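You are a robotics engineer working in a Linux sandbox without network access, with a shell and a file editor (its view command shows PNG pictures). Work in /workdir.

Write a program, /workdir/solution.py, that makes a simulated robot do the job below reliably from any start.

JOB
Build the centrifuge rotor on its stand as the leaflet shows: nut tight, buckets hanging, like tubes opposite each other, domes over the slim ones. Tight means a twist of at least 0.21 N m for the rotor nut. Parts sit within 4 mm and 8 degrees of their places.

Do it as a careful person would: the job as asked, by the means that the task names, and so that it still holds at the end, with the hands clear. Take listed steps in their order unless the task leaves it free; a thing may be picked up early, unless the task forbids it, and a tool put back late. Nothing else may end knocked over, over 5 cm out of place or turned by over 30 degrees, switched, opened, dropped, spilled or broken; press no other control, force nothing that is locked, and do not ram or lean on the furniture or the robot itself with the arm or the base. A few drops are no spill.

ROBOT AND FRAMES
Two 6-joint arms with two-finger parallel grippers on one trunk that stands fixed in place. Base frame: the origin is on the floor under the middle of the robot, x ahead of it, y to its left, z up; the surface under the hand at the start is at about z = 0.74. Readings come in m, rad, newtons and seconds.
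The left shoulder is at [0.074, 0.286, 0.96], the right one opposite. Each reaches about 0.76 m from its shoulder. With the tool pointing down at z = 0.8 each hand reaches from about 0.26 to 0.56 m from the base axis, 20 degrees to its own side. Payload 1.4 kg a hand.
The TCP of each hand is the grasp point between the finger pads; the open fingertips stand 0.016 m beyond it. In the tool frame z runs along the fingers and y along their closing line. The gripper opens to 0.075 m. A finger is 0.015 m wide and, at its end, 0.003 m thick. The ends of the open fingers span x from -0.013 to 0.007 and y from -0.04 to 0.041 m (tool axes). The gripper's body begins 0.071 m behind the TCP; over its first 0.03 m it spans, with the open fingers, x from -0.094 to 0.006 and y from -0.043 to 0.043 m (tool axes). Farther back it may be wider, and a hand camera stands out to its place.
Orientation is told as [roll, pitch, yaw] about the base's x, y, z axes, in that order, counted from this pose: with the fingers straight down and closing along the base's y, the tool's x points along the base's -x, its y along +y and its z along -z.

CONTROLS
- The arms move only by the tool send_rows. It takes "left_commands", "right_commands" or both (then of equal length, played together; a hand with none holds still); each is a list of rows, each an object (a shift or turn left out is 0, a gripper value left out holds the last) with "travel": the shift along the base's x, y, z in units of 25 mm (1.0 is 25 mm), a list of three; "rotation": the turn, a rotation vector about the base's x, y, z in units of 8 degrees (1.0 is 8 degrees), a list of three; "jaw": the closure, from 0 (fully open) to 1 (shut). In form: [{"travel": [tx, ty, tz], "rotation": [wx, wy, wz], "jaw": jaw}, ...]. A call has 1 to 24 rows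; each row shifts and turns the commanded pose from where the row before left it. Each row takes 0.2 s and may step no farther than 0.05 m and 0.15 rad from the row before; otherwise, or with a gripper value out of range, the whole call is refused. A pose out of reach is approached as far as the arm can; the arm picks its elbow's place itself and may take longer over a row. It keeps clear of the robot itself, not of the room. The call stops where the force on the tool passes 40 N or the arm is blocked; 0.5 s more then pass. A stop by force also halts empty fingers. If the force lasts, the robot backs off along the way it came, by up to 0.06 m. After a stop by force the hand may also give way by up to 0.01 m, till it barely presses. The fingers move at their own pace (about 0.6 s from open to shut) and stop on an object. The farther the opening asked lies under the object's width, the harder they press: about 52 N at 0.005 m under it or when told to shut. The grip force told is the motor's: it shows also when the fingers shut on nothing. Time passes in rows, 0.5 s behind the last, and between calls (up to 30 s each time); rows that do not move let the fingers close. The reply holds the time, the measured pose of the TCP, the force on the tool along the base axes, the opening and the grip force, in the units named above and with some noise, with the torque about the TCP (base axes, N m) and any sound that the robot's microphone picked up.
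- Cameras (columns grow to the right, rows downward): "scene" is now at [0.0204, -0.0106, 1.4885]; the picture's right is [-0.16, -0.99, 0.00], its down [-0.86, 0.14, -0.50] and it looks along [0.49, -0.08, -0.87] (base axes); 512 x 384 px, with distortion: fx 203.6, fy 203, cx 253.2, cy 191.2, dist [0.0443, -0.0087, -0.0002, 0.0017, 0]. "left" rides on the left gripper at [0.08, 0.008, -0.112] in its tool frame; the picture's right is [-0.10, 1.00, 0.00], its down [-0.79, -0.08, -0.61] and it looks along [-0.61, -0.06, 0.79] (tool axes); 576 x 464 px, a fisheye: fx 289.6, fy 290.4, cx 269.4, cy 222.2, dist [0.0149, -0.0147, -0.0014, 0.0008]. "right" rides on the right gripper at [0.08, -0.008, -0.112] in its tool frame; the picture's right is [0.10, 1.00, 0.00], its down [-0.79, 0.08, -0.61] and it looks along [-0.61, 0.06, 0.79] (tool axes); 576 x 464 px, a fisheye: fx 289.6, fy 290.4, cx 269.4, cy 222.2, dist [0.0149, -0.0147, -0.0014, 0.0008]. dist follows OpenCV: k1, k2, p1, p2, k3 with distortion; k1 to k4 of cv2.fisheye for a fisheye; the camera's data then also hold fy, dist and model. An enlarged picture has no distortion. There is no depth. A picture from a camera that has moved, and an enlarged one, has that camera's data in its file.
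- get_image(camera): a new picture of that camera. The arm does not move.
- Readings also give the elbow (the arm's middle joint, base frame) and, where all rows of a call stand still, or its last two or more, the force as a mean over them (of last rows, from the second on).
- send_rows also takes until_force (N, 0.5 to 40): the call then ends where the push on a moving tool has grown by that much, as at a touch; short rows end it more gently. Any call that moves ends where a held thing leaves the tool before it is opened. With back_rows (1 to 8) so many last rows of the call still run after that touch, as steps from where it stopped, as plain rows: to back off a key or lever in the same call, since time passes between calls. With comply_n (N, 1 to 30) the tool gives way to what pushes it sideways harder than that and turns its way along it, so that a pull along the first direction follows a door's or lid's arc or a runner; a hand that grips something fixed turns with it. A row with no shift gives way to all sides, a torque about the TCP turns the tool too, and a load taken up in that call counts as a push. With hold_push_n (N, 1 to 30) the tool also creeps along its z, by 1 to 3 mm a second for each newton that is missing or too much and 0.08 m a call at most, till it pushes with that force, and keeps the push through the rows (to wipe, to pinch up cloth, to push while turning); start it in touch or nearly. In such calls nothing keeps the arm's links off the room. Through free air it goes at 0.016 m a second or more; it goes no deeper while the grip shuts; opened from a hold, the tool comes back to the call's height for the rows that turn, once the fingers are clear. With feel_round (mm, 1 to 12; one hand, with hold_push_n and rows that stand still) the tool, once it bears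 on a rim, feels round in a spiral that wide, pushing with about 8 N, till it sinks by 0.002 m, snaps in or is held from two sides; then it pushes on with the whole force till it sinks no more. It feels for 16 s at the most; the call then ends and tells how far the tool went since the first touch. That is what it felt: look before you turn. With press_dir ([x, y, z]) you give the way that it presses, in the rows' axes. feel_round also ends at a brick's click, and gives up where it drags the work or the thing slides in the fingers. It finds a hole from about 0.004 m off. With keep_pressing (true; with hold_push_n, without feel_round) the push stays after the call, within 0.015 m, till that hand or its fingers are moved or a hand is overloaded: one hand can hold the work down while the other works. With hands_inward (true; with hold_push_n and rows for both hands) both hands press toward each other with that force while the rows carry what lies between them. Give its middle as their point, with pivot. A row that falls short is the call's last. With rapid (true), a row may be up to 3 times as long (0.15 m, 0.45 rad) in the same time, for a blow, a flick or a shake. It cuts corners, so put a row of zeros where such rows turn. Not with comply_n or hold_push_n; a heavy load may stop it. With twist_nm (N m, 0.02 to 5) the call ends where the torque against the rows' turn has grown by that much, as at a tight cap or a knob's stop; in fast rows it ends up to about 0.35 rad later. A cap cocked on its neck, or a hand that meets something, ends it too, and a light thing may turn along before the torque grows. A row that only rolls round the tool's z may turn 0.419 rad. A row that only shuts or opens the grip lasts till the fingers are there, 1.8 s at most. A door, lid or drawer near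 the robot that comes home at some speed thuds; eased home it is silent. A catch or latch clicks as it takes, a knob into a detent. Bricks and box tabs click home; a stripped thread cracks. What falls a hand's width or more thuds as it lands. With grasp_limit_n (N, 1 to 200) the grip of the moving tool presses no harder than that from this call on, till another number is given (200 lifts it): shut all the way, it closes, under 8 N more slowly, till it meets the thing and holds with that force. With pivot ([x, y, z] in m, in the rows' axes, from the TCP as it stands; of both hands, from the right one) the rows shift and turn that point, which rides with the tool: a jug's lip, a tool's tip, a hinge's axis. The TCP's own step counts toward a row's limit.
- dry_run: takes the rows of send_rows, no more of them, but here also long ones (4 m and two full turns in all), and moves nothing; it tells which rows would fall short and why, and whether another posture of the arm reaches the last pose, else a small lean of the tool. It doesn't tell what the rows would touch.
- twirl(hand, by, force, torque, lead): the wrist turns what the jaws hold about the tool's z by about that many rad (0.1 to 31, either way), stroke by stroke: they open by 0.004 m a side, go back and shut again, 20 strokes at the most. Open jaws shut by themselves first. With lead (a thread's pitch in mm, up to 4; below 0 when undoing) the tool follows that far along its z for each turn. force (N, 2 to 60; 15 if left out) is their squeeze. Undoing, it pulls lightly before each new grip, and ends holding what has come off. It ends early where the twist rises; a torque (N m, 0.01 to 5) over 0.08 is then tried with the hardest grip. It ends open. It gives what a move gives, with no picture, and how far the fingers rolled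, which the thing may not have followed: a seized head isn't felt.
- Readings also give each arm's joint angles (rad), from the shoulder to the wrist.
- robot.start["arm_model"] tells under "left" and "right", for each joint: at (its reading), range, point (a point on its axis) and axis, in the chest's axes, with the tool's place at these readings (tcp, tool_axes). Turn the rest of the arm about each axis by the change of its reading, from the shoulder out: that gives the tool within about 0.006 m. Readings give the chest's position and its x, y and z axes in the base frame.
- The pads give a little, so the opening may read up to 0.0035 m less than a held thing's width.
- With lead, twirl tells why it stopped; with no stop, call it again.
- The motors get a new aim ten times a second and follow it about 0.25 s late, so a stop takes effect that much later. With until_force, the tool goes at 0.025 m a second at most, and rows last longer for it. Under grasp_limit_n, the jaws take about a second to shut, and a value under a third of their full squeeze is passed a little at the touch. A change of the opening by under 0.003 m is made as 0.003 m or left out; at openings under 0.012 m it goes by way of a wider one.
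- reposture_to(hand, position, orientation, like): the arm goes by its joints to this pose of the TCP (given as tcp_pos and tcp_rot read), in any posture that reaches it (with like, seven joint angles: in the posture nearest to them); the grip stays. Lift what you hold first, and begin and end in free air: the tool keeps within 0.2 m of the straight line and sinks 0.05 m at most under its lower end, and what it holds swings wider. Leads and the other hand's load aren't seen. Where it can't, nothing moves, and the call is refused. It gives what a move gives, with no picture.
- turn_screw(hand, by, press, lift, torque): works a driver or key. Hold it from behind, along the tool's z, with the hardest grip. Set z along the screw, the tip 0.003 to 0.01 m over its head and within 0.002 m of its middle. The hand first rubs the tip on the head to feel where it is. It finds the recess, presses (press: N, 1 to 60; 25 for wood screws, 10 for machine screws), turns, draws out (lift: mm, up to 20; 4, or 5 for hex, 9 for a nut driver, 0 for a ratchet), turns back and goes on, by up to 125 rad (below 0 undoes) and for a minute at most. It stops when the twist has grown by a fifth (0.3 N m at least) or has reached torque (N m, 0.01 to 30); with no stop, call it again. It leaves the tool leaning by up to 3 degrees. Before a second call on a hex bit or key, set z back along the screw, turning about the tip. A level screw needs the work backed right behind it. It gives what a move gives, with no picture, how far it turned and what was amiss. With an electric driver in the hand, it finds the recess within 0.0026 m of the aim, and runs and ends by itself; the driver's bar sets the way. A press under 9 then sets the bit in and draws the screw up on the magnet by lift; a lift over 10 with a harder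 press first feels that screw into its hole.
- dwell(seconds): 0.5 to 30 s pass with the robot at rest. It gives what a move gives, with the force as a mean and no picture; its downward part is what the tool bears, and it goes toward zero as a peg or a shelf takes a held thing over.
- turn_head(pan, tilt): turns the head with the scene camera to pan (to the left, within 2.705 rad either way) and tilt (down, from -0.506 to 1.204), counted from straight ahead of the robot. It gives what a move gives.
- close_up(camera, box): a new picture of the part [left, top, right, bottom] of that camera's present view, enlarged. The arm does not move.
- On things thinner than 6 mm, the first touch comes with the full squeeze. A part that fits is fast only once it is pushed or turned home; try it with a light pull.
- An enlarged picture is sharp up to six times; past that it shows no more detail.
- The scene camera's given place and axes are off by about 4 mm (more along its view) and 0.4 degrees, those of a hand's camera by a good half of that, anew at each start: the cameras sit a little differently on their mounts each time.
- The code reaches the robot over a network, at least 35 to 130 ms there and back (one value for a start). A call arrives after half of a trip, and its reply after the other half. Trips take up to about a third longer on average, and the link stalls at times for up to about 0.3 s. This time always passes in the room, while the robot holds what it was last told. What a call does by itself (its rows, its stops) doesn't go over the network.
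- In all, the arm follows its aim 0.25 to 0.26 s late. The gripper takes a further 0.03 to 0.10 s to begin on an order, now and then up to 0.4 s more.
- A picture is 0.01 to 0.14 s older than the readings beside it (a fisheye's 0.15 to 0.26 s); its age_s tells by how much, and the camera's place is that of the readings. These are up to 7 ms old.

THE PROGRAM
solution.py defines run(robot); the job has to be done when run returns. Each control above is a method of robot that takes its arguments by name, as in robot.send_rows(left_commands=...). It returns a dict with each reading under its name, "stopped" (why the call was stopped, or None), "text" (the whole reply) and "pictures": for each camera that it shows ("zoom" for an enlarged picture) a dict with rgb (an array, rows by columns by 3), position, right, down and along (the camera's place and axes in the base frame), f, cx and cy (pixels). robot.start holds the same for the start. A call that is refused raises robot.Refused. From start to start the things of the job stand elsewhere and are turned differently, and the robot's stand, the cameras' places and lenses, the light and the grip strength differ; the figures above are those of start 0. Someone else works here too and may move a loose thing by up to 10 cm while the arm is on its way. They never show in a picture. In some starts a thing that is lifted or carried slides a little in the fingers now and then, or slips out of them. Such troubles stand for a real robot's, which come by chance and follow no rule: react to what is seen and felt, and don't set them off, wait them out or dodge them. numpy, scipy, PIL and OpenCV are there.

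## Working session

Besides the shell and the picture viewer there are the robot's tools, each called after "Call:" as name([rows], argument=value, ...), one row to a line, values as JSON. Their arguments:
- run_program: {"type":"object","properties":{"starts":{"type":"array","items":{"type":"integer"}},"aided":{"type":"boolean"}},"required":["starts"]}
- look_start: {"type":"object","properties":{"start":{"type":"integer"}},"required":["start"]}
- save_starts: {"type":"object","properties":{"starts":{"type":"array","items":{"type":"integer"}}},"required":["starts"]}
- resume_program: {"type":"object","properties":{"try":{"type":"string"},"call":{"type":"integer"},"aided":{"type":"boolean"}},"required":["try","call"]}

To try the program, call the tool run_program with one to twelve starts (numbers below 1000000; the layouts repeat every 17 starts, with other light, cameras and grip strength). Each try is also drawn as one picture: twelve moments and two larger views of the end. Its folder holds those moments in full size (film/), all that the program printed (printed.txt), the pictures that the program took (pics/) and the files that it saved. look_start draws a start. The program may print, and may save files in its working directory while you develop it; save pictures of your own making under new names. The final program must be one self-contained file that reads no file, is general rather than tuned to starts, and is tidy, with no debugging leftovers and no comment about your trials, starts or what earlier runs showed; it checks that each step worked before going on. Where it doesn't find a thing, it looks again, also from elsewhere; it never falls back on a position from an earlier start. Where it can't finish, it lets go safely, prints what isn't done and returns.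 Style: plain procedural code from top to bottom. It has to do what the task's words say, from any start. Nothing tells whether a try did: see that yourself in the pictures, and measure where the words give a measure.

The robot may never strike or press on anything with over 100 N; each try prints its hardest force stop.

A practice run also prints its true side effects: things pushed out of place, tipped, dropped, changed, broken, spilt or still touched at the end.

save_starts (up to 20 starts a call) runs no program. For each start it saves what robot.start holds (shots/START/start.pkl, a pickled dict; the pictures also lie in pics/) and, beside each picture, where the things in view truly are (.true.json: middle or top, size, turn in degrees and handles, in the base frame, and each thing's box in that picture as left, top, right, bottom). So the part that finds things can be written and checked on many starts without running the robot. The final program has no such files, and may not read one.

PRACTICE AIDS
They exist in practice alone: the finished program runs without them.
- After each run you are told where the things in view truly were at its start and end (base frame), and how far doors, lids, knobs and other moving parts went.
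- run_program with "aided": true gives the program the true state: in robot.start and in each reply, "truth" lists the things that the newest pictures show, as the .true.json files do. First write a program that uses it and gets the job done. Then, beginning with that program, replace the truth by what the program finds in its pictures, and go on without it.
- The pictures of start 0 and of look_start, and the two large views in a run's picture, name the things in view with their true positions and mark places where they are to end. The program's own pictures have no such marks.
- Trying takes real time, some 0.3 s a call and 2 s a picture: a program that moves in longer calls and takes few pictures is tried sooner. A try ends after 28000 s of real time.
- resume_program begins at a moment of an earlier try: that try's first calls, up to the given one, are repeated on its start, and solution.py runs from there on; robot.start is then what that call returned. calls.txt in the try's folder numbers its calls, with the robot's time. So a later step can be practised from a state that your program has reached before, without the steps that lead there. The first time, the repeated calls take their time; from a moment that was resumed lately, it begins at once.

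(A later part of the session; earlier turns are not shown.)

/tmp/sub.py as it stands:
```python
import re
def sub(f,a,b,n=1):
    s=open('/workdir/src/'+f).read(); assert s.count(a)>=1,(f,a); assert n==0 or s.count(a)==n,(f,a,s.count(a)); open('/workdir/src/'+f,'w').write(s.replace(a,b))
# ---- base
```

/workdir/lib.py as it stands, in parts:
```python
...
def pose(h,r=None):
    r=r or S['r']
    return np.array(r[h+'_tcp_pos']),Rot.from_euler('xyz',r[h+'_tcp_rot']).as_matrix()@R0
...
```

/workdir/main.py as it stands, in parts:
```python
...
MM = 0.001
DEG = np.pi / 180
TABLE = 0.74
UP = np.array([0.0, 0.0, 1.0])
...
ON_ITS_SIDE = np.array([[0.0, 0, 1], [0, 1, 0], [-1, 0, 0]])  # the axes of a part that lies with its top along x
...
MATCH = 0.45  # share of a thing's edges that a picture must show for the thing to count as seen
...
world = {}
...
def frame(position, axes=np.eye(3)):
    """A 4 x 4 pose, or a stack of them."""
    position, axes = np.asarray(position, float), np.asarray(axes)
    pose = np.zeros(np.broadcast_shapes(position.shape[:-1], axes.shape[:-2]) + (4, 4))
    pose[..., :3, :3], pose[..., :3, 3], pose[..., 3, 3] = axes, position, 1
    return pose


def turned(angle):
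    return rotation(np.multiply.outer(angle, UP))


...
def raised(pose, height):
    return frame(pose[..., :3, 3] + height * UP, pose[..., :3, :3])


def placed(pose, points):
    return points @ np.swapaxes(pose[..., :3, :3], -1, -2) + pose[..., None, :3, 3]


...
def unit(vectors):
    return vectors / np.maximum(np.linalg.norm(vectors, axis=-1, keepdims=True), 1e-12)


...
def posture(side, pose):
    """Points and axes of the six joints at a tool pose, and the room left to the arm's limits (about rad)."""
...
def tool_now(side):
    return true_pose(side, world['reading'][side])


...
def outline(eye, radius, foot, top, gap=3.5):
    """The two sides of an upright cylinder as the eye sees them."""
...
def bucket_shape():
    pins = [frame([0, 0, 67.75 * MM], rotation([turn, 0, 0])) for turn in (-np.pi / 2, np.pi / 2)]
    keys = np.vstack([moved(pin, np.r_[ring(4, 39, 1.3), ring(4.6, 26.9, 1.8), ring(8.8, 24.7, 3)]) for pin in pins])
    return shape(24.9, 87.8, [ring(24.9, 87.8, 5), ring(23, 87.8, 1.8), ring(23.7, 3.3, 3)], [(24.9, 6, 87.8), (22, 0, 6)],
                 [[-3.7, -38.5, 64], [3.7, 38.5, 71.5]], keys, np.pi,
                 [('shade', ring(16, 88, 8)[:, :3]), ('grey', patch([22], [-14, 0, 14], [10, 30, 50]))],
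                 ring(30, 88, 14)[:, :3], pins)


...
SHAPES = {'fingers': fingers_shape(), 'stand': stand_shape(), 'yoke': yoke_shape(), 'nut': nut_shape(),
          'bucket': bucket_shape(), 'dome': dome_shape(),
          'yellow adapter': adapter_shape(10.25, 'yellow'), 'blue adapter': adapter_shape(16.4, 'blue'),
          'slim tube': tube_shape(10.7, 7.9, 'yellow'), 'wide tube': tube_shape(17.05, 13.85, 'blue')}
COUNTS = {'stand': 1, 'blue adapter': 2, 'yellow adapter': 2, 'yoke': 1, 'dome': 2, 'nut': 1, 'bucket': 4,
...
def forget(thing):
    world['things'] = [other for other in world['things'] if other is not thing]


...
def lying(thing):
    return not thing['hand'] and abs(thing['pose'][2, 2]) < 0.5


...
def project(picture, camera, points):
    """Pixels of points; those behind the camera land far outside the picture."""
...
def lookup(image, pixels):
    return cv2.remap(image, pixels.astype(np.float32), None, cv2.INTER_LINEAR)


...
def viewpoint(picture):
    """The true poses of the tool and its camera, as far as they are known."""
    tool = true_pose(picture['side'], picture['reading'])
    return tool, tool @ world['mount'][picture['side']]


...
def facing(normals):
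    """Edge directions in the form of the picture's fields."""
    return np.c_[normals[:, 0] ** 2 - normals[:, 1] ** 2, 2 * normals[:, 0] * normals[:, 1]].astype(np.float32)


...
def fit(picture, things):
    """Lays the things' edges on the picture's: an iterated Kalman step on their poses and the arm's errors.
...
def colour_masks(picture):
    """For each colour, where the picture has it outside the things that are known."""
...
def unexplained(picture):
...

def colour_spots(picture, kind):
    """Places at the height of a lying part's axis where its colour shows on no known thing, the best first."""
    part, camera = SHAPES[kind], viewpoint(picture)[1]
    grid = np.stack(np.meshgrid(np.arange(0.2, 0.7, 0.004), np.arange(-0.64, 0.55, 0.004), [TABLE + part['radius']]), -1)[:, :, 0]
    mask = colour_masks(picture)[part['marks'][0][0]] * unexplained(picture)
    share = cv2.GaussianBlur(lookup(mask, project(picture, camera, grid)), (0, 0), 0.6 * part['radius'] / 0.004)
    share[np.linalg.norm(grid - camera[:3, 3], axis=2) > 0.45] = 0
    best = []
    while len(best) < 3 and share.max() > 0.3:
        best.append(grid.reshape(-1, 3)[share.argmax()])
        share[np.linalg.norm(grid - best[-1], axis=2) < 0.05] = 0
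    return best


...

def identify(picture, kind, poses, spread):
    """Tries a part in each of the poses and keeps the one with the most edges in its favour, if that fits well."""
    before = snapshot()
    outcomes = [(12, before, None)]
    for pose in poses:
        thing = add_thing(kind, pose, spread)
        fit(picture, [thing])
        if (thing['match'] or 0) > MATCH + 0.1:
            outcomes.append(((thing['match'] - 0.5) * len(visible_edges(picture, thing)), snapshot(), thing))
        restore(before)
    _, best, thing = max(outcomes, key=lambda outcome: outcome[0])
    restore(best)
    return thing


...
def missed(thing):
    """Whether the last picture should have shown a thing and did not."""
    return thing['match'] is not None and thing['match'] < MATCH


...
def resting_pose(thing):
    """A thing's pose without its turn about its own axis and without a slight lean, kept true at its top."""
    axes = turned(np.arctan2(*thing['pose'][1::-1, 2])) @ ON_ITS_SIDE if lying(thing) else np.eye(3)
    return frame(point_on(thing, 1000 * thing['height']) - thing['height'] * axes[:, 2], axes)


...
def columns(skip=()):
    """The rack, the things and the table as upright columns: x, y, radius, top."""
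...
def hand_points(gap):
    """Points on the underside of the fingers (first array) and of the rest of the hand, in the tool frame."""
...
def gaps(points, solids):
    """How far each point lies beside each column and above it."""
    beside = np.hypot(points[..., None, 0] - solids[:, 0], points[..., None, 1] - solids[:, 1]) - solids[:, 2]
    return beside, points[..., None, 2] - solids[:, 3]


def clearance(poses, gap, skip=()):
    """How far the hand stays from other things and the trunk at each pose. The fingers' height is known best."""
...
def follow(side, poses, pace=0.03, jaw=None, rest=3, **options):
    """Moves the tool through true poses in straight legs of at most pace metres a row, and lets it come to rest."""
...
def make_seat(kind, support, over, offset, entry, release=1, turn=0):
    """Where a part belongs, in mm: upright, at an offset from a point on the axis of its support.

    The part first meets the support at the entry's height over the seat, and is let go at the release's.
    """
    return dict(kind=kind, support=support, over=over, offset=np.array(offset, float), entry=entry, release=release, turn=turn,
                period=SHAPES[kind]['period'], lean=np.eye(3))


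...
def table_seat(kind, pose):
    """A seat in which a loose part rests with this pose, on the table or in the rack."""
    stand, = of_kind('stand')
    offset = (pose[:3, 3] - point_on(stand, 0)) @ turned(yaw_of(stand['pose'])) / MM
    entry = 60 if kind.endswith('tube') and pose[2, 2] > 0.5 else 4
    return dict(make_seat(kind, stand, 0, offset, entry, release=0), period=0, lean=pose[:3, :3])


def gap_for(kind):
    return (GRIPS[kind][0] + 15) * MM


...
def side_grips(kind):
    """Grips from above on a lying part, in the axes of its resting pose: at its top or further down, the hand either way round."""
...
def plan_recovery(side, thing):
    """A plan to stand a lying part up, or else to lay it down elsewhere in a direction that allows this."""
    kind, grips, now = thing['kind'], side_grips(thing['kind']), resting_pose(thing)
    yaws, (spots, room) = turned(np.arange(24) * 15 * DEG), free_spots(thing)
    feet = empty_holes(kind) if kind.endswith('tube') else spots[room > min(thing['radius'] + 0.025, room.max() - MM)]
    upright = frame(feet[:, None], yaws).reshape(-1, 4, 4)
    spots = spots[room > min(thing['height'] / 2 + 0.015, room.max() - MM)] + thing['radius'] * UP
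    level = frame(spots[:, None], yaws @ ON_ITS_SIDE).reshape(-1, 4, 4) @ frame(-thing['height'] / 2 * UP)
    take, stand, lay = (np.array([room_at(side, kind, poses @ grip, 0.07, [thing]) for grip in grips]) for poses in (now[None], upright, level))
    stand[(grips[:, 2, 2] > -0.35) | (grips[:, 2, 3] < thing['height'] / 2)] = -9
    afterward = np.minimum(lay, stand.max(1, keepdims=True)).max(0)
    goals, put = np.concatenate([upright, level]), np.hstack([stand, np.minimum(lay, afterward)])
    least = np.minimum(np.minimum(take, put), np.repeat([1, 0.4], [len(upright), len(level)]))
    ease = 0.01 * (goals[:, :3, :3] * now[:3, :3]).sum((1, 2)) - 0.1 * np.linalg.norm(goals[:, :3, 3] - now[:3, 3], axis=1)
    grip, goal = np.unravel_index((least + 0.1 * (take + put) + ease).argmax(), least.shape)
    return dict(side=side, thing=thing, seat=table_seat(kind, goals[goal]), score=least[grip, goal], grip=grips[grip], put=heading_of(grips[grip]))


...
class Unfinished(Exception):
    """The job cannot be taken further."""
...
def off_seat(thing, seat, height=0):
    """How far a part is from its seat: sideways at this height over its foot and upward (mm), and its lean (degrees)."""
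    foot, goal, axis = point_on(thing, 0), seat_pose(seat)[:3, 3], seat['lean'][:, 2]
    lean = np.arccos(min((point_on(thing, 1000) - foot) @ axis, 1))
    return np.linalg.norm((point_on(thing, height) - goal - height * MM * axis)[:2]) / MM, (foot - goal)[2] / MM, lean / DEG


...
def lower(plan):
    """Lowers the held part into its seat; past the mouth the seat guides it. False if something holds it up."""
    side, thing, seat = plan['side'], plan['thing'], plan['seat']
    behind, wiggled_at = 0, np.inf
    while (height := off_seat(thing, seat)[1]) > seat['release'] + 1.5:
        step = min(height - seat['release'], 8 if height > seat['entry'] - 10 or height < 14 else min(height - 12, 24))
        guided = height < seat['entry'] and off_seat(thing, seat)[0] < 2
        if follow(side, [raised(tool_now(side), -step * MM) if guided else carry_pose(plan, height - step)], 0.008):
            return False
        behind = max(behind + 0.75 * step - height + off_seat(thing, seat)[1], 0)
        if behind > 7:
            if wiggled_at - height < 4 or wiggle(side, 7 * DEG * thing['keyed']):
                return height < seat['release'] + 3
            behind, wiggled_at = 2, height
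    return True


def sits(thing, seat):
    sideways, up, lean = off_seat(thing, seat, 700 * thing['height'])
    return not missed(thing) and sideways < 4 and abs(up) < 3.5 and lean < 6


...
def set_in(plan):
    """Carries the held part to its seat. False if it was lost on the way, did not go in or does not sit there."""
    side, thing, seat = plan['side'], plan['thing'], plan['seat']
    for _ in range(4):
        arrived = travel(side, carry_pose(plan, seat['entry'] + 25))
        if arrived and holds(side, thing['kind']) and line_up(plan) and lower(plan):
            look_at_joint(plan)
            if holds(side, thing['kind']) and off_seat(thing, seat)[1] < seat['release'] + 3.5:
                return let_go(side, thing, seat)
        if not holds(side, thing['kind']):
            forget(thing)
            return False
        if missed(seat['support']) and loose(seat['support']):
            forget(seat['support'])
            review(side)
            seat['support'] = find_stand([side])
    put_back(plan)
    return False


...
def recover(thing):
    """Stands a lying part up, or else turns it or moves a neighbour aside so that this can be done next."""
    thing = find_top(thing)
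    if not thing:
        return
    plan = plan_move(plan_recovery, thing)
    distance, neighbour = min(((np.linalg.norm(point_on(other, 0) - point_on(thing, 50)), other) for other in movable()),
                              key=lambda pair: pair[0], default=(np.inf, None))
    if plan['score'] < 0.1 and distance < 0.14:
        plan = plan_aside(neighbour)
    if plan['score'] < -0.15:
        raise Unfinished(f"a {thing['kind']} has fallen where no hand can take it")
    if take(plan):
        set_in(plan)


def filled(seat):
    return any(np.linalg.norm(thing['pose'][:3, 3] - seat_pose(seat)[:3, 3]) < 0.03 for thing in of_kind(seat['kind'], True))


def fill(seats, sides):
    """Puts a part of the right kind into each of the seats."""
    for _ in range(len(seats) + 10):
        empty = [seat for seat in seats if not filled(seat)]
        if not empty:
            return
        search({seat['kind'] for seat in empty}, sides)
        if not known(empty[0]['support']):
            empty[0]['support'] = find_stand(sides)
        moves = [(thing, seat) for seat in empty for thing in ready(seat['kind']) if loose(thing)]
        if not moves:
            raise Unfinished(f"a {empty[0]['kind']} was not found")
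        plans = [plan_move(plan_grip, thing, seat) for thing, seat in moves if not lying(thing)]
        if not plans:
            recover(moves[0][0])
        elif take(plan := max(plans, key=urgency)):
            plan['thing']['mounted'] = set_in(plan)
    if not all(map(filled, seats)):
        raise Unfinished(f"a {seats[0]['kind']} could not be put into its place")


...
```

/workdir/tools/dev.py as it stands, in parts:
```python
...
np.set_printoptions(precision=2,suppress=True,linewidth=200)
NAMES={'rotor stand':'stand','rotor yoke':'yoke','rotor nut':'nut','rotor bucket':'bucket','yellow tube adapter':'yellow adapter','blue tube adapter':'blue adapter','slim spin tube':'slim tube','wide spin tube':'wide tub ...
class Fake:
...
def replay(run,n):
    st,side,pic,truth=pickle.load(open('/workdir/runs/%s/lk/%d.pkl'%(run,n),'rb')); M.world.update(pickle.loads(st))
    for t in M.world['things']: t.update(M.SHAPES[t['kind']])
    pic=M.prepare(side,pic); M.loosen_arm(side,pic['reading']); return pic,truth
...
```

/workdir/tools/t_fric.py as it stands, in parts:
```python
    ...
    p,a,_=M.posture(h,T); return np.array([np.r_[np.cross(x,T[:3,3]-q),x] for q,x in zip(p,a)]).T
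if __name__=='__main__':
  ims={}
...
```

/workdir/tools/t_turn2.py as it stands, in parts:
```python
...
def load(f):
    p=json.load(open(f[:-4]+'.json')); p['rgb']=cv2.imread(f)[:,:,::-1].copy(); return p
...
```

View /workdir/view/a.png

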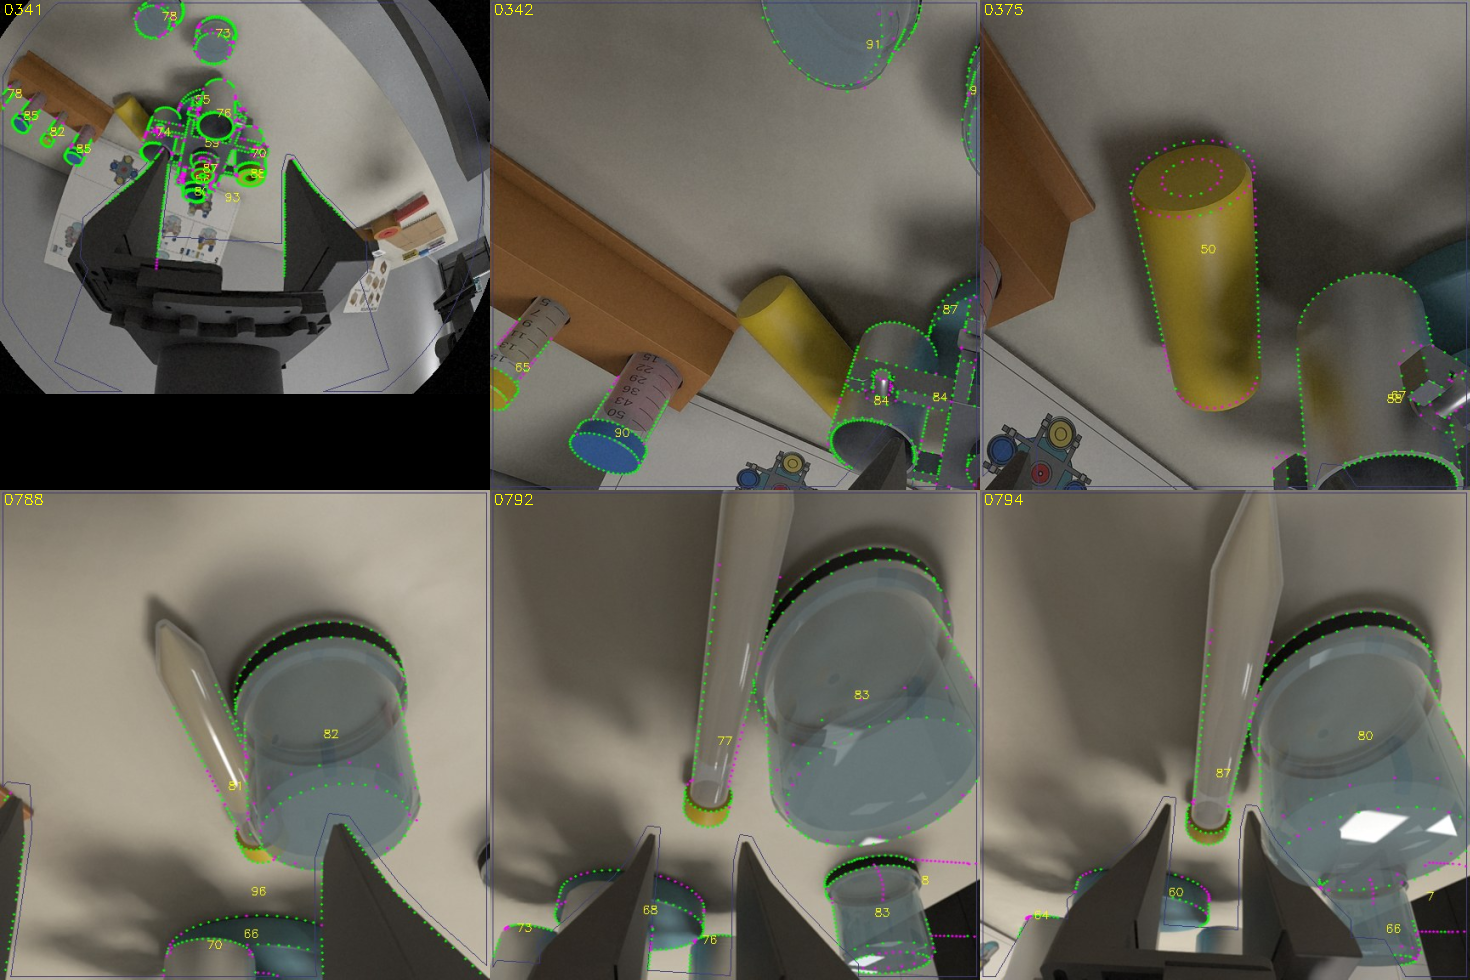

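```bash
cd /workdir; cat > tools/t_f.py <<'E'
from dev import *
pic,truth=replay('026_start9',375); M.fit(pic,M.world['things'])
th=[t for t in M.world['things'] if M.lying(t)][0]; print([ (q['name'],q['centre'],q['yaw'],q['tilt']) for q in truth if q['tilt']>30 or 'rack' in q['name']])
M.forget(th); rev=M.resting_pose(th)@M.frame(th['height']*M.UP,np.diag([1,-1,-1]))
th=M.identify(pic,th['kind'],[M.resting_pose(th),rev],(4,.5,1.5,4)); print(th['match'],th['pose'])
g=M.side_grips(th['kind']); now=M.resting_pose(th)
for side in ('right','left'):
    P=now@g
    print(side); 
    for k in range(len(g)):
        r=M.posture(side,P[k])[2]; r2=M.posture(side,M.raised(P[k],.07))[2]
        if min(r,r2)>-.15: print(k,'slant',round(np.degrees(np.arccos(-g[k][2,2]))),'z',round(g[k][2,3]*1e3),'room %.2f %.2f'%(r,r2),'clear %.0f'%(1e3*M.clearance(P[k],M.gap_for(th['kind']),[th])),P[k][:3,3])
E
cd tools; python t_f.py
```

```text
[('yellow tube adapter', [0.565, -0.167, 0.761], 149.0, 90)]
0.8703703703703703 [[-0.01 -0.83  0.55  0.53]
 [-0.02  0.55  0.83 -0.22]
 [-1.   -0.   -0.02  0.76]
 [ 0.    0.    0.    1.  ]]
right
8 slant 106 z 82 room 0.03 -0.07 clear -30 [ 0.58 -0.15  0.77]
9 slant 114 z 80 room 0.25 0.15 clear -27 [ 0.58 -0.15  0.77]
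10 slant 122 z 78 room 0.46 0.36 clear -22 [ 0.58 -0.15  0.77]
11 slant 130 z 75 room 0.66 0.58 clear -18 [ 0.58 -0.15  0.77]
12 slant 138 z 73 room 0.85 0.78 clear -16 [ 0.58 -0.16  0.77]
20 slant 98 z 33 room 0.11 0.01 clear -12 [ 0.55 -0.19  0.77]
21 slant 106 z 30 room 0.32 0.22 clear -9 [ 0.55 -0.19  0.77]
22 slant 114 z 28 room 0.53 0.42 clear -9 [ 0.55 -0.19  0.77]
23 slant 122 z 26 room 0.73 0.63 clear -11 [ 0.55 -0.2   0.77]
24 slant 130 z 23 room 0.91 0.82 clear -9 [ 0.55 -0.2   0.77]
25 slant 138 z 21 room 0.86 0.86 clear -4 [ 0.55 -0.2   0.77]
left
```

```bash
cd /workdir; python - <<'E'
import json,glob
for s in (0,9):
  for f in sorted(glob.glob('shots/%d/pics/*.true.json'%s))[:1]+sorted(glob.glob('shots/%d/pics/*scene*.true.json'%s)):
    d=json.load(open(f)); L=d if isinstance(d,list) else d.get('things',d)
    for q in L:
        if 'rack' in q['name'] or 'spin tube' in q['name']: print(s,{k:v for k,v in q.items() if k!='box'})
    print()
E
cat >> tools/t_f.py <<'E'
for k in (23,25,12):
    P=now@g[k]; S=M.columns([th])
    for pts,tr in zip(M.hand_points(M.gap_for(th['kind'])),(5,1)):
        b,a=M.gaps(M.placed(P,pts),S); m=np.maximum(b,tr*a)
        for idx in np.argsort(m.ravel())[:3]:
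            i,j=np.unravel_index(idx,m.shape); print(k,pts[i]*1e3,M.placed(P,pts)[i]*1e3,S[j]*1e3,'%.1f %.1f'%(b[i,j]*1e3,a[i,j]*1e3))
E
cd tools; python t_f.py | tail -18
```

```text
0 {'name': 'wide spin tube', 'centre': [0.57, -0.194, 0.803], 'size': [0.035, 0.035, 0.118], 'yaw': -90.0, 'tilt': 0, 'foot_top_z': [0.744, 0.862]}
0 {'name': 'slim spin tube', 'centre': [0.57, -0.252, 0.803], 'size': [0.022, 0.022, 0.118], 'yaw': -90.0, 'tilt': 0, 'foot_top_z': [0.744, 0.862]}
0 {'name': 'wide spin tube', 'centre': [0.569, -0.31, 0.803], 'size': [0.035, 0.035, 0.118], 'yaw': -90.0, 'tilt': 0, 'foot_top_z': [0.744, 0.862]}
0 {'name': 'slim spin tube', 'centre': [0.569, -0.368, 0.803], 'size': [0.022, 0.022, 0.118], 'yaw': -90.0, 'tilt': 0, 'foot_top_z': [0.744, 0.862]}

0 {'name': 'wide spin tube', 'centre': [0.57, -0.194, 0.803], 'size': [0.035, 0.035, 0.118], 'yaw': -90.0, 'tilt': 0, 'foot_top_z': [0.744, 0.862]}
0 {'name': 'slim spin tube', 'centre': [0.57, -0.252, 0.803], 'size': [0.022, 0.022, 0.118], 'yaw': -90.0, 'tilt': 0, 'foot_top_z': [0.744, 0.862]}
0 {'name': 'wide spin tube', 'centre': [0.569, -0.31, 0.803], 'size': [0.035, 0.035, 0.118], 'yaw': -90.0, 'tilt': 0, 'foot_top_z': [0.744, 0.862]}
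0 {'name': 'slim spin tube', 'centre': [0.569, -0.368, 0.803], 'size': [0.022, 0.022, 0.118], 'yaw': -90.0, 'tilt': 0, 'foot_top_z': [0.744, 0.862]}

9 {'name': 'wide spin tube', 'centre': [0.614, -0.246, 0.803], 'size': [0.035, 0.035, 0.118], 'yaw': -103.0, 'tilt': 0, 'foot_top_z': [0.744, 0.862]}
9 {'name': 'slim spin tube', 'centre': [0.601, -0.302, 0.803], 'size': [0.022, 0.022, 0.118], 'yaw': -103.0, 'tilt': 0, 'foot_top_z': [0.744, 0.862]}
9 {'name': 'wide spin tube', 'centre': [0.588, -0.359, 0.803], 'size': [0.035, 0.035, 0.118], 'yaw': -103.0, 'tilt': 0, 'foot_top_z': [0.744, 0.862]}
9 {'name': 'slim spin tube', 'centre': [0.574, -0.415, 0.803], 'size': [0.022, 0.022, 0.118], 'yaw': -103.0, 'tilt': 0, 'foot_top_z': [0.744, 0.862]}

9 {'name': 'wide spin tube', 'centre': [0.614, -0.246, 0.803], 'size': [0.035, 0.035, 0.118], 'yaw': -103.0, 'tilt': 0, 'foot_top_z': [0.744, 0.862]}
9 {'name': 'slim spin tube', 'centre': [0.601, -0.302, 0.803], 'size': [0.022, 0.022, 0.118], 'yaw': -103.0, 'tilt': 0, 'foot_top_z': [0.744, 0.862]}
9 {'name': 'wide spin tube', 'centre': [0.588, -0.359, 0.803], 'size': [0.035, 0.035, 0.118], 'yaw': -103.0, 'tilt': 0, 'foot_top_z': [0.744, 0.862]}
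9 {'name': 'slim spin tube', 'centre': [0.574, -0.415, 0.803], 'size': [0.022, 0.022, 0.118], 'yaw': -103.0, 'tilt': 0, 'foot_top_z': [0.744, 0.862]}

23 [-61.2   33.73 -30.  ] [ 540.82 -146.74  827.71] [ 517.99 -131.67   38.68  841.03] -11.3 -13.3
23 [-51.    32.23 -20.  ] [ 540.22 -150.36  813.83] [ 517.99 -131.67   38.68  841.03] -9.6 -27.2
23 [-39.1   31.17 -10.  ] [ 538.45 -154.95  799.04] [ 517.99 -131.67   38.68  841.03] -7.7 -42.0
23 [-44.  50. -68.] [ 508.06 -166.67  850.82] [ 517.99 -131.67   38.68  841.03] -2.3 9.8
23 [-44.  50. -68.] [ 508.06 -166.67  850.82] [ 518.05 -131.67   24.9   857.21] 11.5 -6.4
23 [-44.  50. -68.] [ 508.06 -166.67  850.82] [ 491.81 -154.11    5.75  842.72] 14.8 8.1
25 [-61.2   33.73 -30.  ] [ 528.74 -164.93  832.75] [ 517.99 -131.67   38.68  841.03] -3.7 -8.3
25 [-51.    32.23 -20.  ] [ 530.33 -165.25  818.47] [ 517.99 -131.67   38.68  841.03] -2.9 -22.6
25 [-39.1   31.17 -10.  ] [ 530.92 -166.29  802.94] [ 517.99 -131.67   38.68  841.03] -1.7 -38.1
25 [  6. -50. -68.] [ 558.   -272.23  808.23] [ 607.94 -258.59   38.    803.  ] 13.8 5.2
25 [  6. -50. -68.] [ 558.   -272.23  808.23] [ 593.   -313.93   38.    803.  ] 16.4 5.2
25 [-44. -50. -68.] [ 576.51 -244.36  845.39] [ 608.11 -257.15   17.05  860.87] 17.0 -15.5
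12 [  6.   43.4 -30. ] [ 524.63 -153.65  782.81] [ 517.99 -131.67   38.68  841.03] -15.7 -58.2
12 [  6.   38.9 -20. ] [ 532.49 -149.95  776.12] [ 517.99 -131.67   38.68  841.03] -15.3 -64.9
12 [  6.   35.7 -10. ] [ 539.27 -145.53  769.42] [ 517.99 -131.67   38.68  841.03] -13.3 -71.6
12 [-44.  50. -68.] [ 522.02 -145.65  845.39] [ 518.05 -131.67   24.9   857.21] -10.4 -11.8
12 [-44.  50. -68.] [ 522.02 -145.65  845.39] [ 517.99 -131.67   38.68  841.03] -24.1 4.4
12 [  6. -50. -68.] [ 586.81 -228.84  808.23] [ 607.94 -258.59   38.    803.  ] -1.5 5.2
```

```bash
cd /workdir; cat > /tmp/e1.py <<'E'
import sys; sys.path.insert(0,'/tmp')
from sub import sub
sub('b_shapes.py',"[[-3.7, -38.5, 64], [3.7, 38.5, 71.5]], keys, np.pi,","[[[-3.7, 22 * sign, 64], [3.7, 38.5 * sign, 71.5]] for sign in (1, -1)], keys, np.pi,")
sub('e_plan.py',"""                period=SHAPES[kind]['period'], lean=np.eye(3))""","""                period=SHAPES[kind]['period'], lean=np.eye(3), play=0)""")
sub('e_plan.py',"""    \"\"\"A seat in which a loose part rests with this pose, on the table or in the rack.\"\"\"""","""    \"\"\"A seat in which a loose part rests with this pose, on the table or in the rack. Its height is known within the play.\"\"\"""")
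sub('e_plan.py',"period=0, lean=pose[:3, :3])","period=0, lean=pose[:3, :3], play=12)")
sub('e_plan.py',"(grips[:, 2, 3] < thing['height'] / 2)]","(grips[:, 2, 3] < 0.65 * thing['height'])]")
sub('f_steps.py',"""        if behind > 7:
""","""        if behind > 5 and height < seat['play']:
            return not follow(side, [raised(tool_now(side), behind * MM)])
        if behind > 7:
""")
sub('f_steps.py',"return not missed(thing) and sideways < 4 and abs(up) < 3.5 and lean < 6","return not missed(thing) and sideways < 4 + seat['play'] and abs(up) < 3.5 + seat['play'] and lean < 6 + seat['play']")
sub('f_steps.py',"off_seat(thing, seat)[1] < seat['release'] + 3.5:","off_seat(thing, seat)[1] < seat['release'] + 3.5 + seat['play']:")
sub('f_steps.py',"if plan['score'] < 0.1 and distance < 0.14:","if plan['score'] < 0.3 and distance < 0.14:")
sub('f_steps.py',"if plan['score'] < -0.15:","if plan['score'] < -0.3:")
sub('f_steps.py',"""    if not all(map(filled, seats)):
        raise Unfinished(f"a {seats[0]['kind']} could not be put into its place")""","""    for seat in seats:
        if not filled(seat):
            raise Unfinished(f"a {seat['kind']} could not be put into its place")""")
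E
python /tmp/e1.py; python tools/build.py
cat > tools/t_edge.py <<'E'
from dev import *
import glob,sys
from main import *
def outline_spots(picture, kind, level=1):
    part, camera = SHAPES[kind], viewpoint(picture)[1]
    grid = np.stack(np.meshgrid(np.arange(0.2, 0.7, 0.005), np.arange(-0.64, 0.55, 0.005), [TABLE + part['radius']]), -1).reshape(-1, 3)
    left = unexplained(picture)
    grid = grid[(np.linalg.norm(grid - camera[:3, 3], axis=1) < 0.5) & (lookup(left, project(picture, camera, grid)[None])[0] > 0.9)]
    field = picture['fields'][level] * left[..., None]
    angle = np.r_[[0]*7,[np.pi]*7, np.tile(np.linspace(.6,np.pi-.6,4),2)][:,None]
    along = np.r_[np.tile(np.linspace(-.42,.42,7),2),[-.5]*4,[.5]*4][:,None]*part['height']
    best=np.zeros(len(grid))
    for axis in turned(np.arange(18)*10*DEG)[:,0]:
        across=unit(np.cross(axis,camera[:3,3]-grid))[:,None]; toward=np.cross(across,axis)
        pts=grid[:,None]+along*axis+part['radius']*(np.cos(angle)*across+np.sin(angle)*toward)
        dirs=np.where(abs(along)<.45*part['height'],axis,np.cos(angle)*toward-np.sin(angle)*across)
        px=project(picture,camera,pts); t=unit(project(picture,camera,pts+1e-4*dirs)-px)
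        s=-(lookup(field,px)*facing(t.reshape(-1,2)).reshape(t.shape)).sum(2)
        parts=np.stack([s[:,:7].mean(1),s[:,7:14].mean(1),s[:,14:18].mean(1),s[:,18:].mean(1)])
        best=np.maximum(best,parts.min(0)+.5*parts.mean(0))
    out=[]
    while len(out)<4 and best.max()>0:
        out.append((grid[best.argmax()],best.max())); best[np.linalg.norm(grid-out[-1][0],axis=1)<.05]=0
    return out
if __name__=='__main__':
  for run,a in (('026_start2',200),('026_start0',118),('026_start5',213),('026_start6',162),('026_start11',107),('026_start13',182),('026_start3',204)):
    n=0
    for f in sorted(glob.glob('/workdir/runs/%s/lk/*.pkl'%run),key=lambda f:int(f.split('/')[-1][:-4])):
        k=int(f.split('/')[-1][:-4])
        if k<a or k>a+120: continue
        st,side,pic,truth=pickle.load(open(f,'rb'))
        if 'dist' not in pic: continue
        T=[q for q in truth or [] if q['name']=='rotor bucket' and q['tilt']>30]
        if not T: continue
        pic,truth=replay(run,k)
        for t in M.world['things']:
            if M.lying(t): M.forget(t)
        M.fit(pic,M.world['things']); t0=time.time()
        c=np.array(T[0]['centre']); d=np.linalg.norm(c-viewpoint(pic)[1][:3,3])
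        print(run,k,side[0],c,'d%.2f'%d,*['| '+' '.join('%.2f%s'%(s,'*' if np.linalg.norm(p-c)<.025 else '') for p,s in outline_spots(pic,'bucket',l)) for l in (1,0)],'%.1fs'%(time.time()-t0)); n+=1
        if n>4: break
E
cd tools; python t_edge.py
```

```text
026_start2 202 l [0.56 0.37 0.77] d0.52 | 0.08 0.08 0.07 0.06 | 0.10 0.10 0.09 0.08 1.5s
026_start2 206 l [0.56 0.37 0.77] d0.51 | 0.09 0.08 0.07 0.06 | 0.10 0.10 0.09 0.09 1.4s
026_start2 209 r [0.56 0.37 0.77] d0.84 | 0.10 0.09 0.09 0.07 | 0.14 0.12 0.09 0.09 1.1s
026_start2 211 r [0.56 0.37 0.77] d0.84 | 0.10 0.09 0.08 0.07 | 0.14 0.12 0.10 0.09 1.0s
026_start2 217 l [0.56 0.37 0.77] d0.52 | 0.09 0.09 0.08 0.07 | 0.11 0.11 0.09 0.09 1.4s
026_start0 120 l [0.66 0.35 0.77] d0.58 | 0.08 0.08 0.07 0.07 | 0.11 0.10 0.10 0.08 1.4s
026_start0 123 l [0.66 0.35 0.77] d0.58 | 0.08 0.08 0.07 0.06 | 0.10 0.10 0.09 0.07 1.5s
026_start0 126 r [0.66 0.35 0.77] d0.87 | 0.15 0.10 0.10 0.08 | 0.20 0.14 0.14 0.11 1.0s
026_start0 128 r [0.66 0.35 0.77] d0.87 | 0.14 0.10 0.09 0.08 | 0.20 0.15 0.13 0.11 1.1s
026_start0 131 l [0.66 0.35 0.77] d0.20 | 0.14 0.09 0.09 0.08 | 0.16 0.10 0.10 0.09 0.4s
026_start6 164 l [0.56 0.06 0.77] d0.55 | 0.08 0.08 0.08 0.06 | 0.10 0.10 0.08 0.07 1.4s
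026_start6 168 l [0.56 0.06 0.77] d0.55 | 0.08 0.08 0.07 0.06 | 0.11 0.10 0.08 0.07 1.6s
026_start6 171 r [0.56 0.06 0.77] d0.62 | 0.10 0.09 0.08 0.08 | 0.11 0.11 0.11 0.09 1.1s
026_start6 173 r [0.56 0.06 0.77] d0.62 | 0.09 0.09 0.08 0.07 | 0.12 0.11 0.10 0.09 1.0s
026_start6 176 l [0.56 0.06 0.77] d0.40 | 0.21* 0.18 0.13 0.09 | 0.32* 0.22 0.14 0.13 1.2s
026_start11 109 l [0.52 0.16 0.77] d0.49 | 0.11* 0.07 0.07 0.06 | 0.10* 0.08 0.08 0.07 1.6s
026_start11 112 l [0.52 0.16 0.77] d0.49 | 0.12* 0.07 0.07 0.06 | 0.11* 0.09 0.07 0.07 1.5s
026_start11 115 r [0.52 0.16 0.77] d0.66 | 0.11 0.10 0.09 0.09 | 0.14 0.13 0.13 0.10 1.2s
026_start11 117 r [0.52 0.16 0.77] d0.66 | 0.11 0.09 0.09 0.08 | 0.14 0.14 0.13 0.09 1.3s
026_start11 120 l [0.52 0.16 0.77] d0.35 | 0.23* 0.16 0.10 0.08 | 0.26* 0.17 0.15 0.11 0.4s
026_start13 184 l [0.52 0.37 0.77] d0.49 | 0.21 0.20* 0.09 0.07 | 0.24 0.23* 0.13 0.09 1.3s
026_start13 186 l [0.52 0.37 0.77] d0.49 | 0.21* 0.19 0.09 0.07 | 0.25 0.24* 0.12 0.09 1.4s
026_start13 189 l [0.52 0.37 0.77] d0.33 | 0.22 0.18 0.15 0.15 | 0.23 0.20 0.15 0.13 0.8s
026_start13 228 l [0.52 0.37 0.77] d0.18 | 0.27* 0.16 0.15 0.13 | 0.44* 0.27 0.23 0.19 0.9s
026_start3 206 l [0.45 0.31 0.77] d0.44 | 0.23* 0.07 0.07 0.07 | 0.23* 0.09 0.09 0.08 1.3s
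026_start3 210 l [0.45 0.31 0.77] d0.44 | 0.23* 0.08 0.07 0.07 | 0.23* 0.10 0.09 0.08 1.4s
026_start3 212 l [0.45 0.31 0.77] d0.22 | 0.15 0.13 0.13 0.11 | 0.18 0.17 0.13 0.13 0.9s
026_start3 246 l [0.45 0.31 0.77] d0.21 | 0.42* 0.11 0.11 0.09 | 0.50* 0.18 0.15 0.14 1.6s
```

```bash
cd /workdir; cat > tools/tr.py <<'E'
import pickle,sys,glob
run,a,b,name=sys.argv[1],int(sys.argv[2]),int(sys.argv[3]),sys.argv[4]
for k in sorted(int(f.split('/')[-1][:-4]) for f in glob.glob('/workdir/runs/%s/lk/*.pkl'%run)):
    if a<=k<=b:
        st,side,pic,truth=pickle.load(open('/workdir/runs/%s/lk/%d.pkl'%(run,k),'rb'))
        print(k,side[0],int(pic['f']),[(q['centre'],q['yaw'],q['tilt']) for q in truth or [] if name in q['name']])
E
python tools/tr.py 026_start5 60 110 nut | tail -8; python tools/tr.py 026_start11 58 104 nut | tail -5;  python tools/tr.py 026_start5 1365 1480 dome | tail -5; ls runs/026_start11; 
```

```text
88 l 289 []
91 r 289 []
94 l 289 []
97 r 289 []
100 l 289 []
103 r 289 []
106 l 289 []
109 r 289 []
93 r 289 []
96 l 289 []
98 l 289 []
100 l 460 []
102 l 461 []
1450 l 289 [([0.095, -0.069, 0.167], 139.0, 93), ([0.539, -0.098, 0.877], -83.0, 2)]
1453 r 289 [([0.095, -0.069, 0.167], 139.0, 93), ([0.539, -0.098, 0.877], -83.0, 2)]
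1456 l 289 [([0.095, -0.069, 0.167], 139.0, 93), ([0.539, -0.098, 0.877], -83.0, 2)]
1459 r 289 [([0.095, -0.069, 0.167], 139.0, 93), ([0.539, -0.098, 0.877], -83.0, 2)]
1462 l 289 [([0.095, -0.069, 0.167], 139.0, 93), ([0.539, -0.098, 0.877], -83.0, 2)]
calls.txt
ck
film
film.png
lk
log.txt
moves.pkl
ov
pics
printed.txt
solution.py
```

```bash
cd /workdir; cat > /tmp/e2.py <<'E'
import sys,re; sys.path.insert(0,'/tmp')
from sub import sub
s=open('/workdir/src/c_vision.py').read()
a=s.index('def colour_spots('); b=s.index('def identify(')
new='''def outline_score(picture, left, part, middles):
    """How well the picture's edges show both sides and both ends of a part that lies round each of the middles."""
    camera, field = viewpoint(picture)[1], picture['fields'][0] * left[..., None]
    angle = np.r_[np.repeat([0, np.pi], 5), np.tile(np.linspace(0.6, np.pi - 0.6, 5), 2)][:, None]
    along = np.r_[np.tile(np.linspace(-0.4, 0.4, 5), 2), np.repeat([-0.5, 0.5], 5)][:, None]
    scores = []
    for axis in turned(np.arange(16) * np.pi / 16)[:, 0]:
        across = unit(np.cross(axis, camera[:3, 3] - middles))[:, None]
        toward = np.cross(across, axis)
        points = middles[:, None] + part['height'] * along * axis + part['radius'] * (np.cos(angle) * across + np.sin(angle) * toward)
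        ways = np.where(abs(along) < 0.5, axis, np.cos(angle) * toward - np.sin(angle) * across)
        pixels = project(picture, camera, points)
        normals = unit(project(picture, camera, points + 0.1 * MM * ways) - pixels)[..., ::-1] * [1, -1]
        shown = (lookup(field, pixels) * facing(normals)).reshape(len(middles), 4, -1).sum(2)
        scores.append(shown.min(1) + 0.5 * shown.mean(1))
    return np.max(scores, axis=0)


def fallen_spots(picture, kind):
    """Where a part may lie, the best place first: told by its colour or, for the plain buckets, by the outline."""
    part, camera, left = SHAPES[kind], viewpoint(picture)[1], unexplained(picture)
    grid = np.stack(np.meshgrid(np.arange(0.24, 0.7, 0.005), np.arange(-0.64, 0.55, 0.005), [TABLE + part['radius']]), -1)[:, :, 0]
    pixels, away = project(picture, camera, grid), np.linalg.norm(grid - camera[:3, 3], axis=2)
    if kind == 'bucket':
        score = lookup(left, pixels) * (away < 0.6)
        score[score > 0] = 0.8 * outline_score(picture, left, part, grid[score > 0]) if score.any() else 0
    else:
        share = lookup(colour_masks(picture)[part['marks'][0][0]] * left, pixels)
        score = cv2.GaussianBlur(share, (0, 0), 120 * part['radius']) * (away < 0.5)
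    best = []
    while len(best) < 3 and score.max() > 0.3:
        best.append(grid.reshape(-1, 3)[score.argmax()])
        score[np.linalg.norm(grid - best[-1], axis=2) < 0.05] = 0
    return best


def ways_to_rest(kind, eye, spot):
    """A part's poses, lying in every direction or standing, at which the eye sees its middle (a tube's cap) at the spot."""
    height = SHAPES[kind]['height'] * (0.96 if kind.endswith('tube') else 0.5)
    level = frame(spot, turned(np.arange(16) * np.pi / 8) @ ON_ITS_SIDE) @ frame(-height * UP)
    foot = spot + (eye - spot) * (TABLE + height - spot[2]) / (eye - spot)[2] - height * UP
    return [*level] if kind.endswith('tube') else [*level, frame(foot)]


'''
open('/workdir/src/c_vision.py','w').write(s[:a]+new+s[b:])
sub('c_vision.py',"return np.c_[normals[:, 0] ** 2 - normals[:, 1] ** 2, 2 * normals[:, 0] * normals[:, 1]].astype(np.float32)","""x, y = np.moveaxis(normals, -1, 0)
    return np.stack([x * x - y * y, 2 * x * y], -1).astype(np.float32)""")
sub('c_vision.py',"""        if (thing['match'] or 0) > MATCH + 0.1:
            outcomes""","""        if (thing['match'] or 0) > MATCH + 0.17:
            outcomes""")
sub('f_steps.py',"colour_spots(picture, kind)","fallen_spots(picture, kind)")
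E
python /tmp/e2.py; python tools/build.py
cat > tools/t_edge.py <<'E'
from dev import *
import glob,sys
from main import *
for run,a,kind in (('026_start2',200,'bucket'),('026_start0',118,'bucket'),('026_start5',213,'bucket'),('026_start6',162,'bucket'),('026_start11',107,'bucket'),('026_start13',182,'bucket'),('026_start9',333,'yellow adapter'),('026_start5',451,'yellow adapter'),('026_start11',556,'slim tube'),('026_start6',943,'wide tube'),('026_start3',724,'dome'),('026_start0',1071,'slim tube')):
    n=0
    for k in sorted(int(f.split('/')[-1][:-4]) for f in glob.glob('/workdir/runs/%s/lk/*.pkl'%run)):
        if k<a or k>a+150: continue
        st,side,pic,truth=pickle.load(open('/workdir/runs/%s/lk/%d.pkl'%(run,k),'rb'))
        if 'dist' not in pic: continue
        T=[q for q in truth or [] if NAMES.get(q['name'])==kind and q['tilt']>30]
        if not T: continue
        pic,truth=replay(run,k)
        for t in M.world['things']:
            if M.lying(t): M.forget(t)
        M.fit(pic,M.world['things']); t0=time.time()
        c=np.array(T[0]['centre']); d=np.linalg.norm(c-viewpoint(pic)[1][:3,3])
        if d>.6: continue
        sp=fallen_spots(pic,kind)
        print(run,k,kind,side[0],c,'d%.2f'%d,[int(np.linalg.norm(p-c)*1e3) for p in sp],'%.1fs'%(time.time()-t0)); n+=1
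        if n>3: break
E
cd tools; python t_edge.py
```

```text
026_start2 202 bucket l [0.56 0.37 0.77] d0.52 [544, 200, 508] 1.0s
026_start2 206 bucket l [0.56 0.37 0.77] d0.51 [544, 485, 24] 1.0s
026_start2 217 bucket l [0.56 0.37 0.77] d0.52 [544, 523, 478] 0.9s
026_start2 221 bucket l [0.56 0.37 0.77] d0.52 [544, 504, 24] 0.9s
026_start0 120 bucket l [0.66 0.35 0.77] d0.58 [20, 386, 84] 0.8s
026_start0 123 bucket l [0.66 0.35 0.77] d0.58 [20, 386, 84] 0.9s
026_start0 131 bucket l [0.66 0.35 0.77] d0.20 [498, 551, 564] 0.2s
026_start0 160 bucket l [0.66 0.35 0.77] d0.35 [422, 342, 11] 0.1s
026_start6 164 bucket l [0.56 0.06 0.77] d0.55 [75, 313, 268] 0.9s
026_start6 168 bucket l [0.56 0.06 0.77] d0.55 [313, 74, 148] 0.8s
026_start6 176 bucket l [0.56 0.06 0.77] d0.40 [13, 59, 173] 0.4s
026_start6 285 bucket l [0.56 0.06 0.77] d0.39 [13, 223, 122] 0.3s
026_start11 109 bucket l [0.52 0.16 0.77] d0.49 [174, 9, 276] 0.8s
026_start11 112 bucket l [0.52 0.16 0.77] d0.49 [170, 1, 276] 0.8s
026_start11 120 bucket l [0.52 0.16 0.77] d0.35 [4, 162, 200] 0.2s
026_start11 149 bucket l [0.52 0.16 0.77] d0.18 [159, 161, 109] 0.1s
026_start13 184 bucket l [0.52 0.37 0.77] d0.49 [186, 19, 317] 0.8s
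026_start13 186 bucket l [0.52 0.37 0.77] d0.49 [186, 19, 317] 0.9s
026_start13 189 bucket l [0.52 0.37 0.77] d0.33 [452, 469, 390] 0.3s
026_start13 228 bucket l [0.52 0.37 0.77] d0.18 [19, 186, 278] 0.5s
026_start9 335 yellow adapter r [ 0.56 -0.17  0.76] d0.53 [44] 0.0s
026_start9 341 yellow adapter r [ 0.56 -0.17  0.76] d0.47 [25, 30] 0.0s
026_start9 343 yellow adapter r [ 0.56 -0.17  0.76] d0.47 [25, 30] 0.0s
026_start9 345 yellow adapter r [ 0.56 -0.17  0.76] d0.44 [31, 19, 68] 0.0s
026_start5 453 yellow adapter r [ 0.39 -0.31  0.76] d0.41 [16, 37] 0.0s
026_start5 455 yellow adapter r [ 0.39 -0.31  0.76] d0.41 [16, 37] 0.0s
026_start5 459 yellow adapter r [ 0.39 -0.31  0.76] d0.23 [11, 44, 57] 0.0s
026_start5 488 yellow adapter r [ 0.4  -0.34  0.76] d0.22 [18, 34, 85] 0.0s
026_start11 558 slim tube r [ 0.44 -0.18  0.75] d0.46 [53] 0.0s
026_start11 564 slim tube r [ 0.44 -0.18  0.75] d0.41 [51] 0.0s
026_start11 566 slim tube r [ 0.44 -0.18  0.75] d0.41 [51] 0.0s
026_start11 569 slim tube r [ 0.44 -0.18  0.75] d0.41 [51] 0.0s
026_start6 945 wide tube r [ 0.39 -0.42  0.76] d0.44 [54] 0.0s
026_start6 948 wide tube r [ 0.39 -0.42  0.76] d0.44 [54] 0.0s
026_start6 950 wide tube r [ 0.39 -0.42  0.76] d0.24 [] 0.0s
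026_start6 980 wide tube r [ 0.39 -0.42  0.76] d0.19 [] 0.0s
026_start3 726 dome r [ 0.44 -0.21  0.77] d0.43 [6] 0.0s
026_start3 728 dome r [ 0.44 -0.21  0.77] d0.43 [6] 0.0s
026_start3 730 dome r [ 0.44 -0.21  0.77] d0.34 [6, 43, 56] 0.0s
026_start3 771 dome r [ 0.44 -0.21  0.77] d0.22 [6] 0.0s
026_start0 1074 slim tube r [ 0.51 -0.32  0.75] d0.49 [63] 0.0s
026_start0 1076 slim tube r [ 0.51 -0.32  0.75] d0.49 [63] 0.0s
026_start0 1078 slim tube r [ 0.51 -0.32  0.75] d0.49 [63] 0.0s
026_start0 1088 slim tube r [ 0.51 -0.32  0.75] d0.47 [63] 0.0s
```

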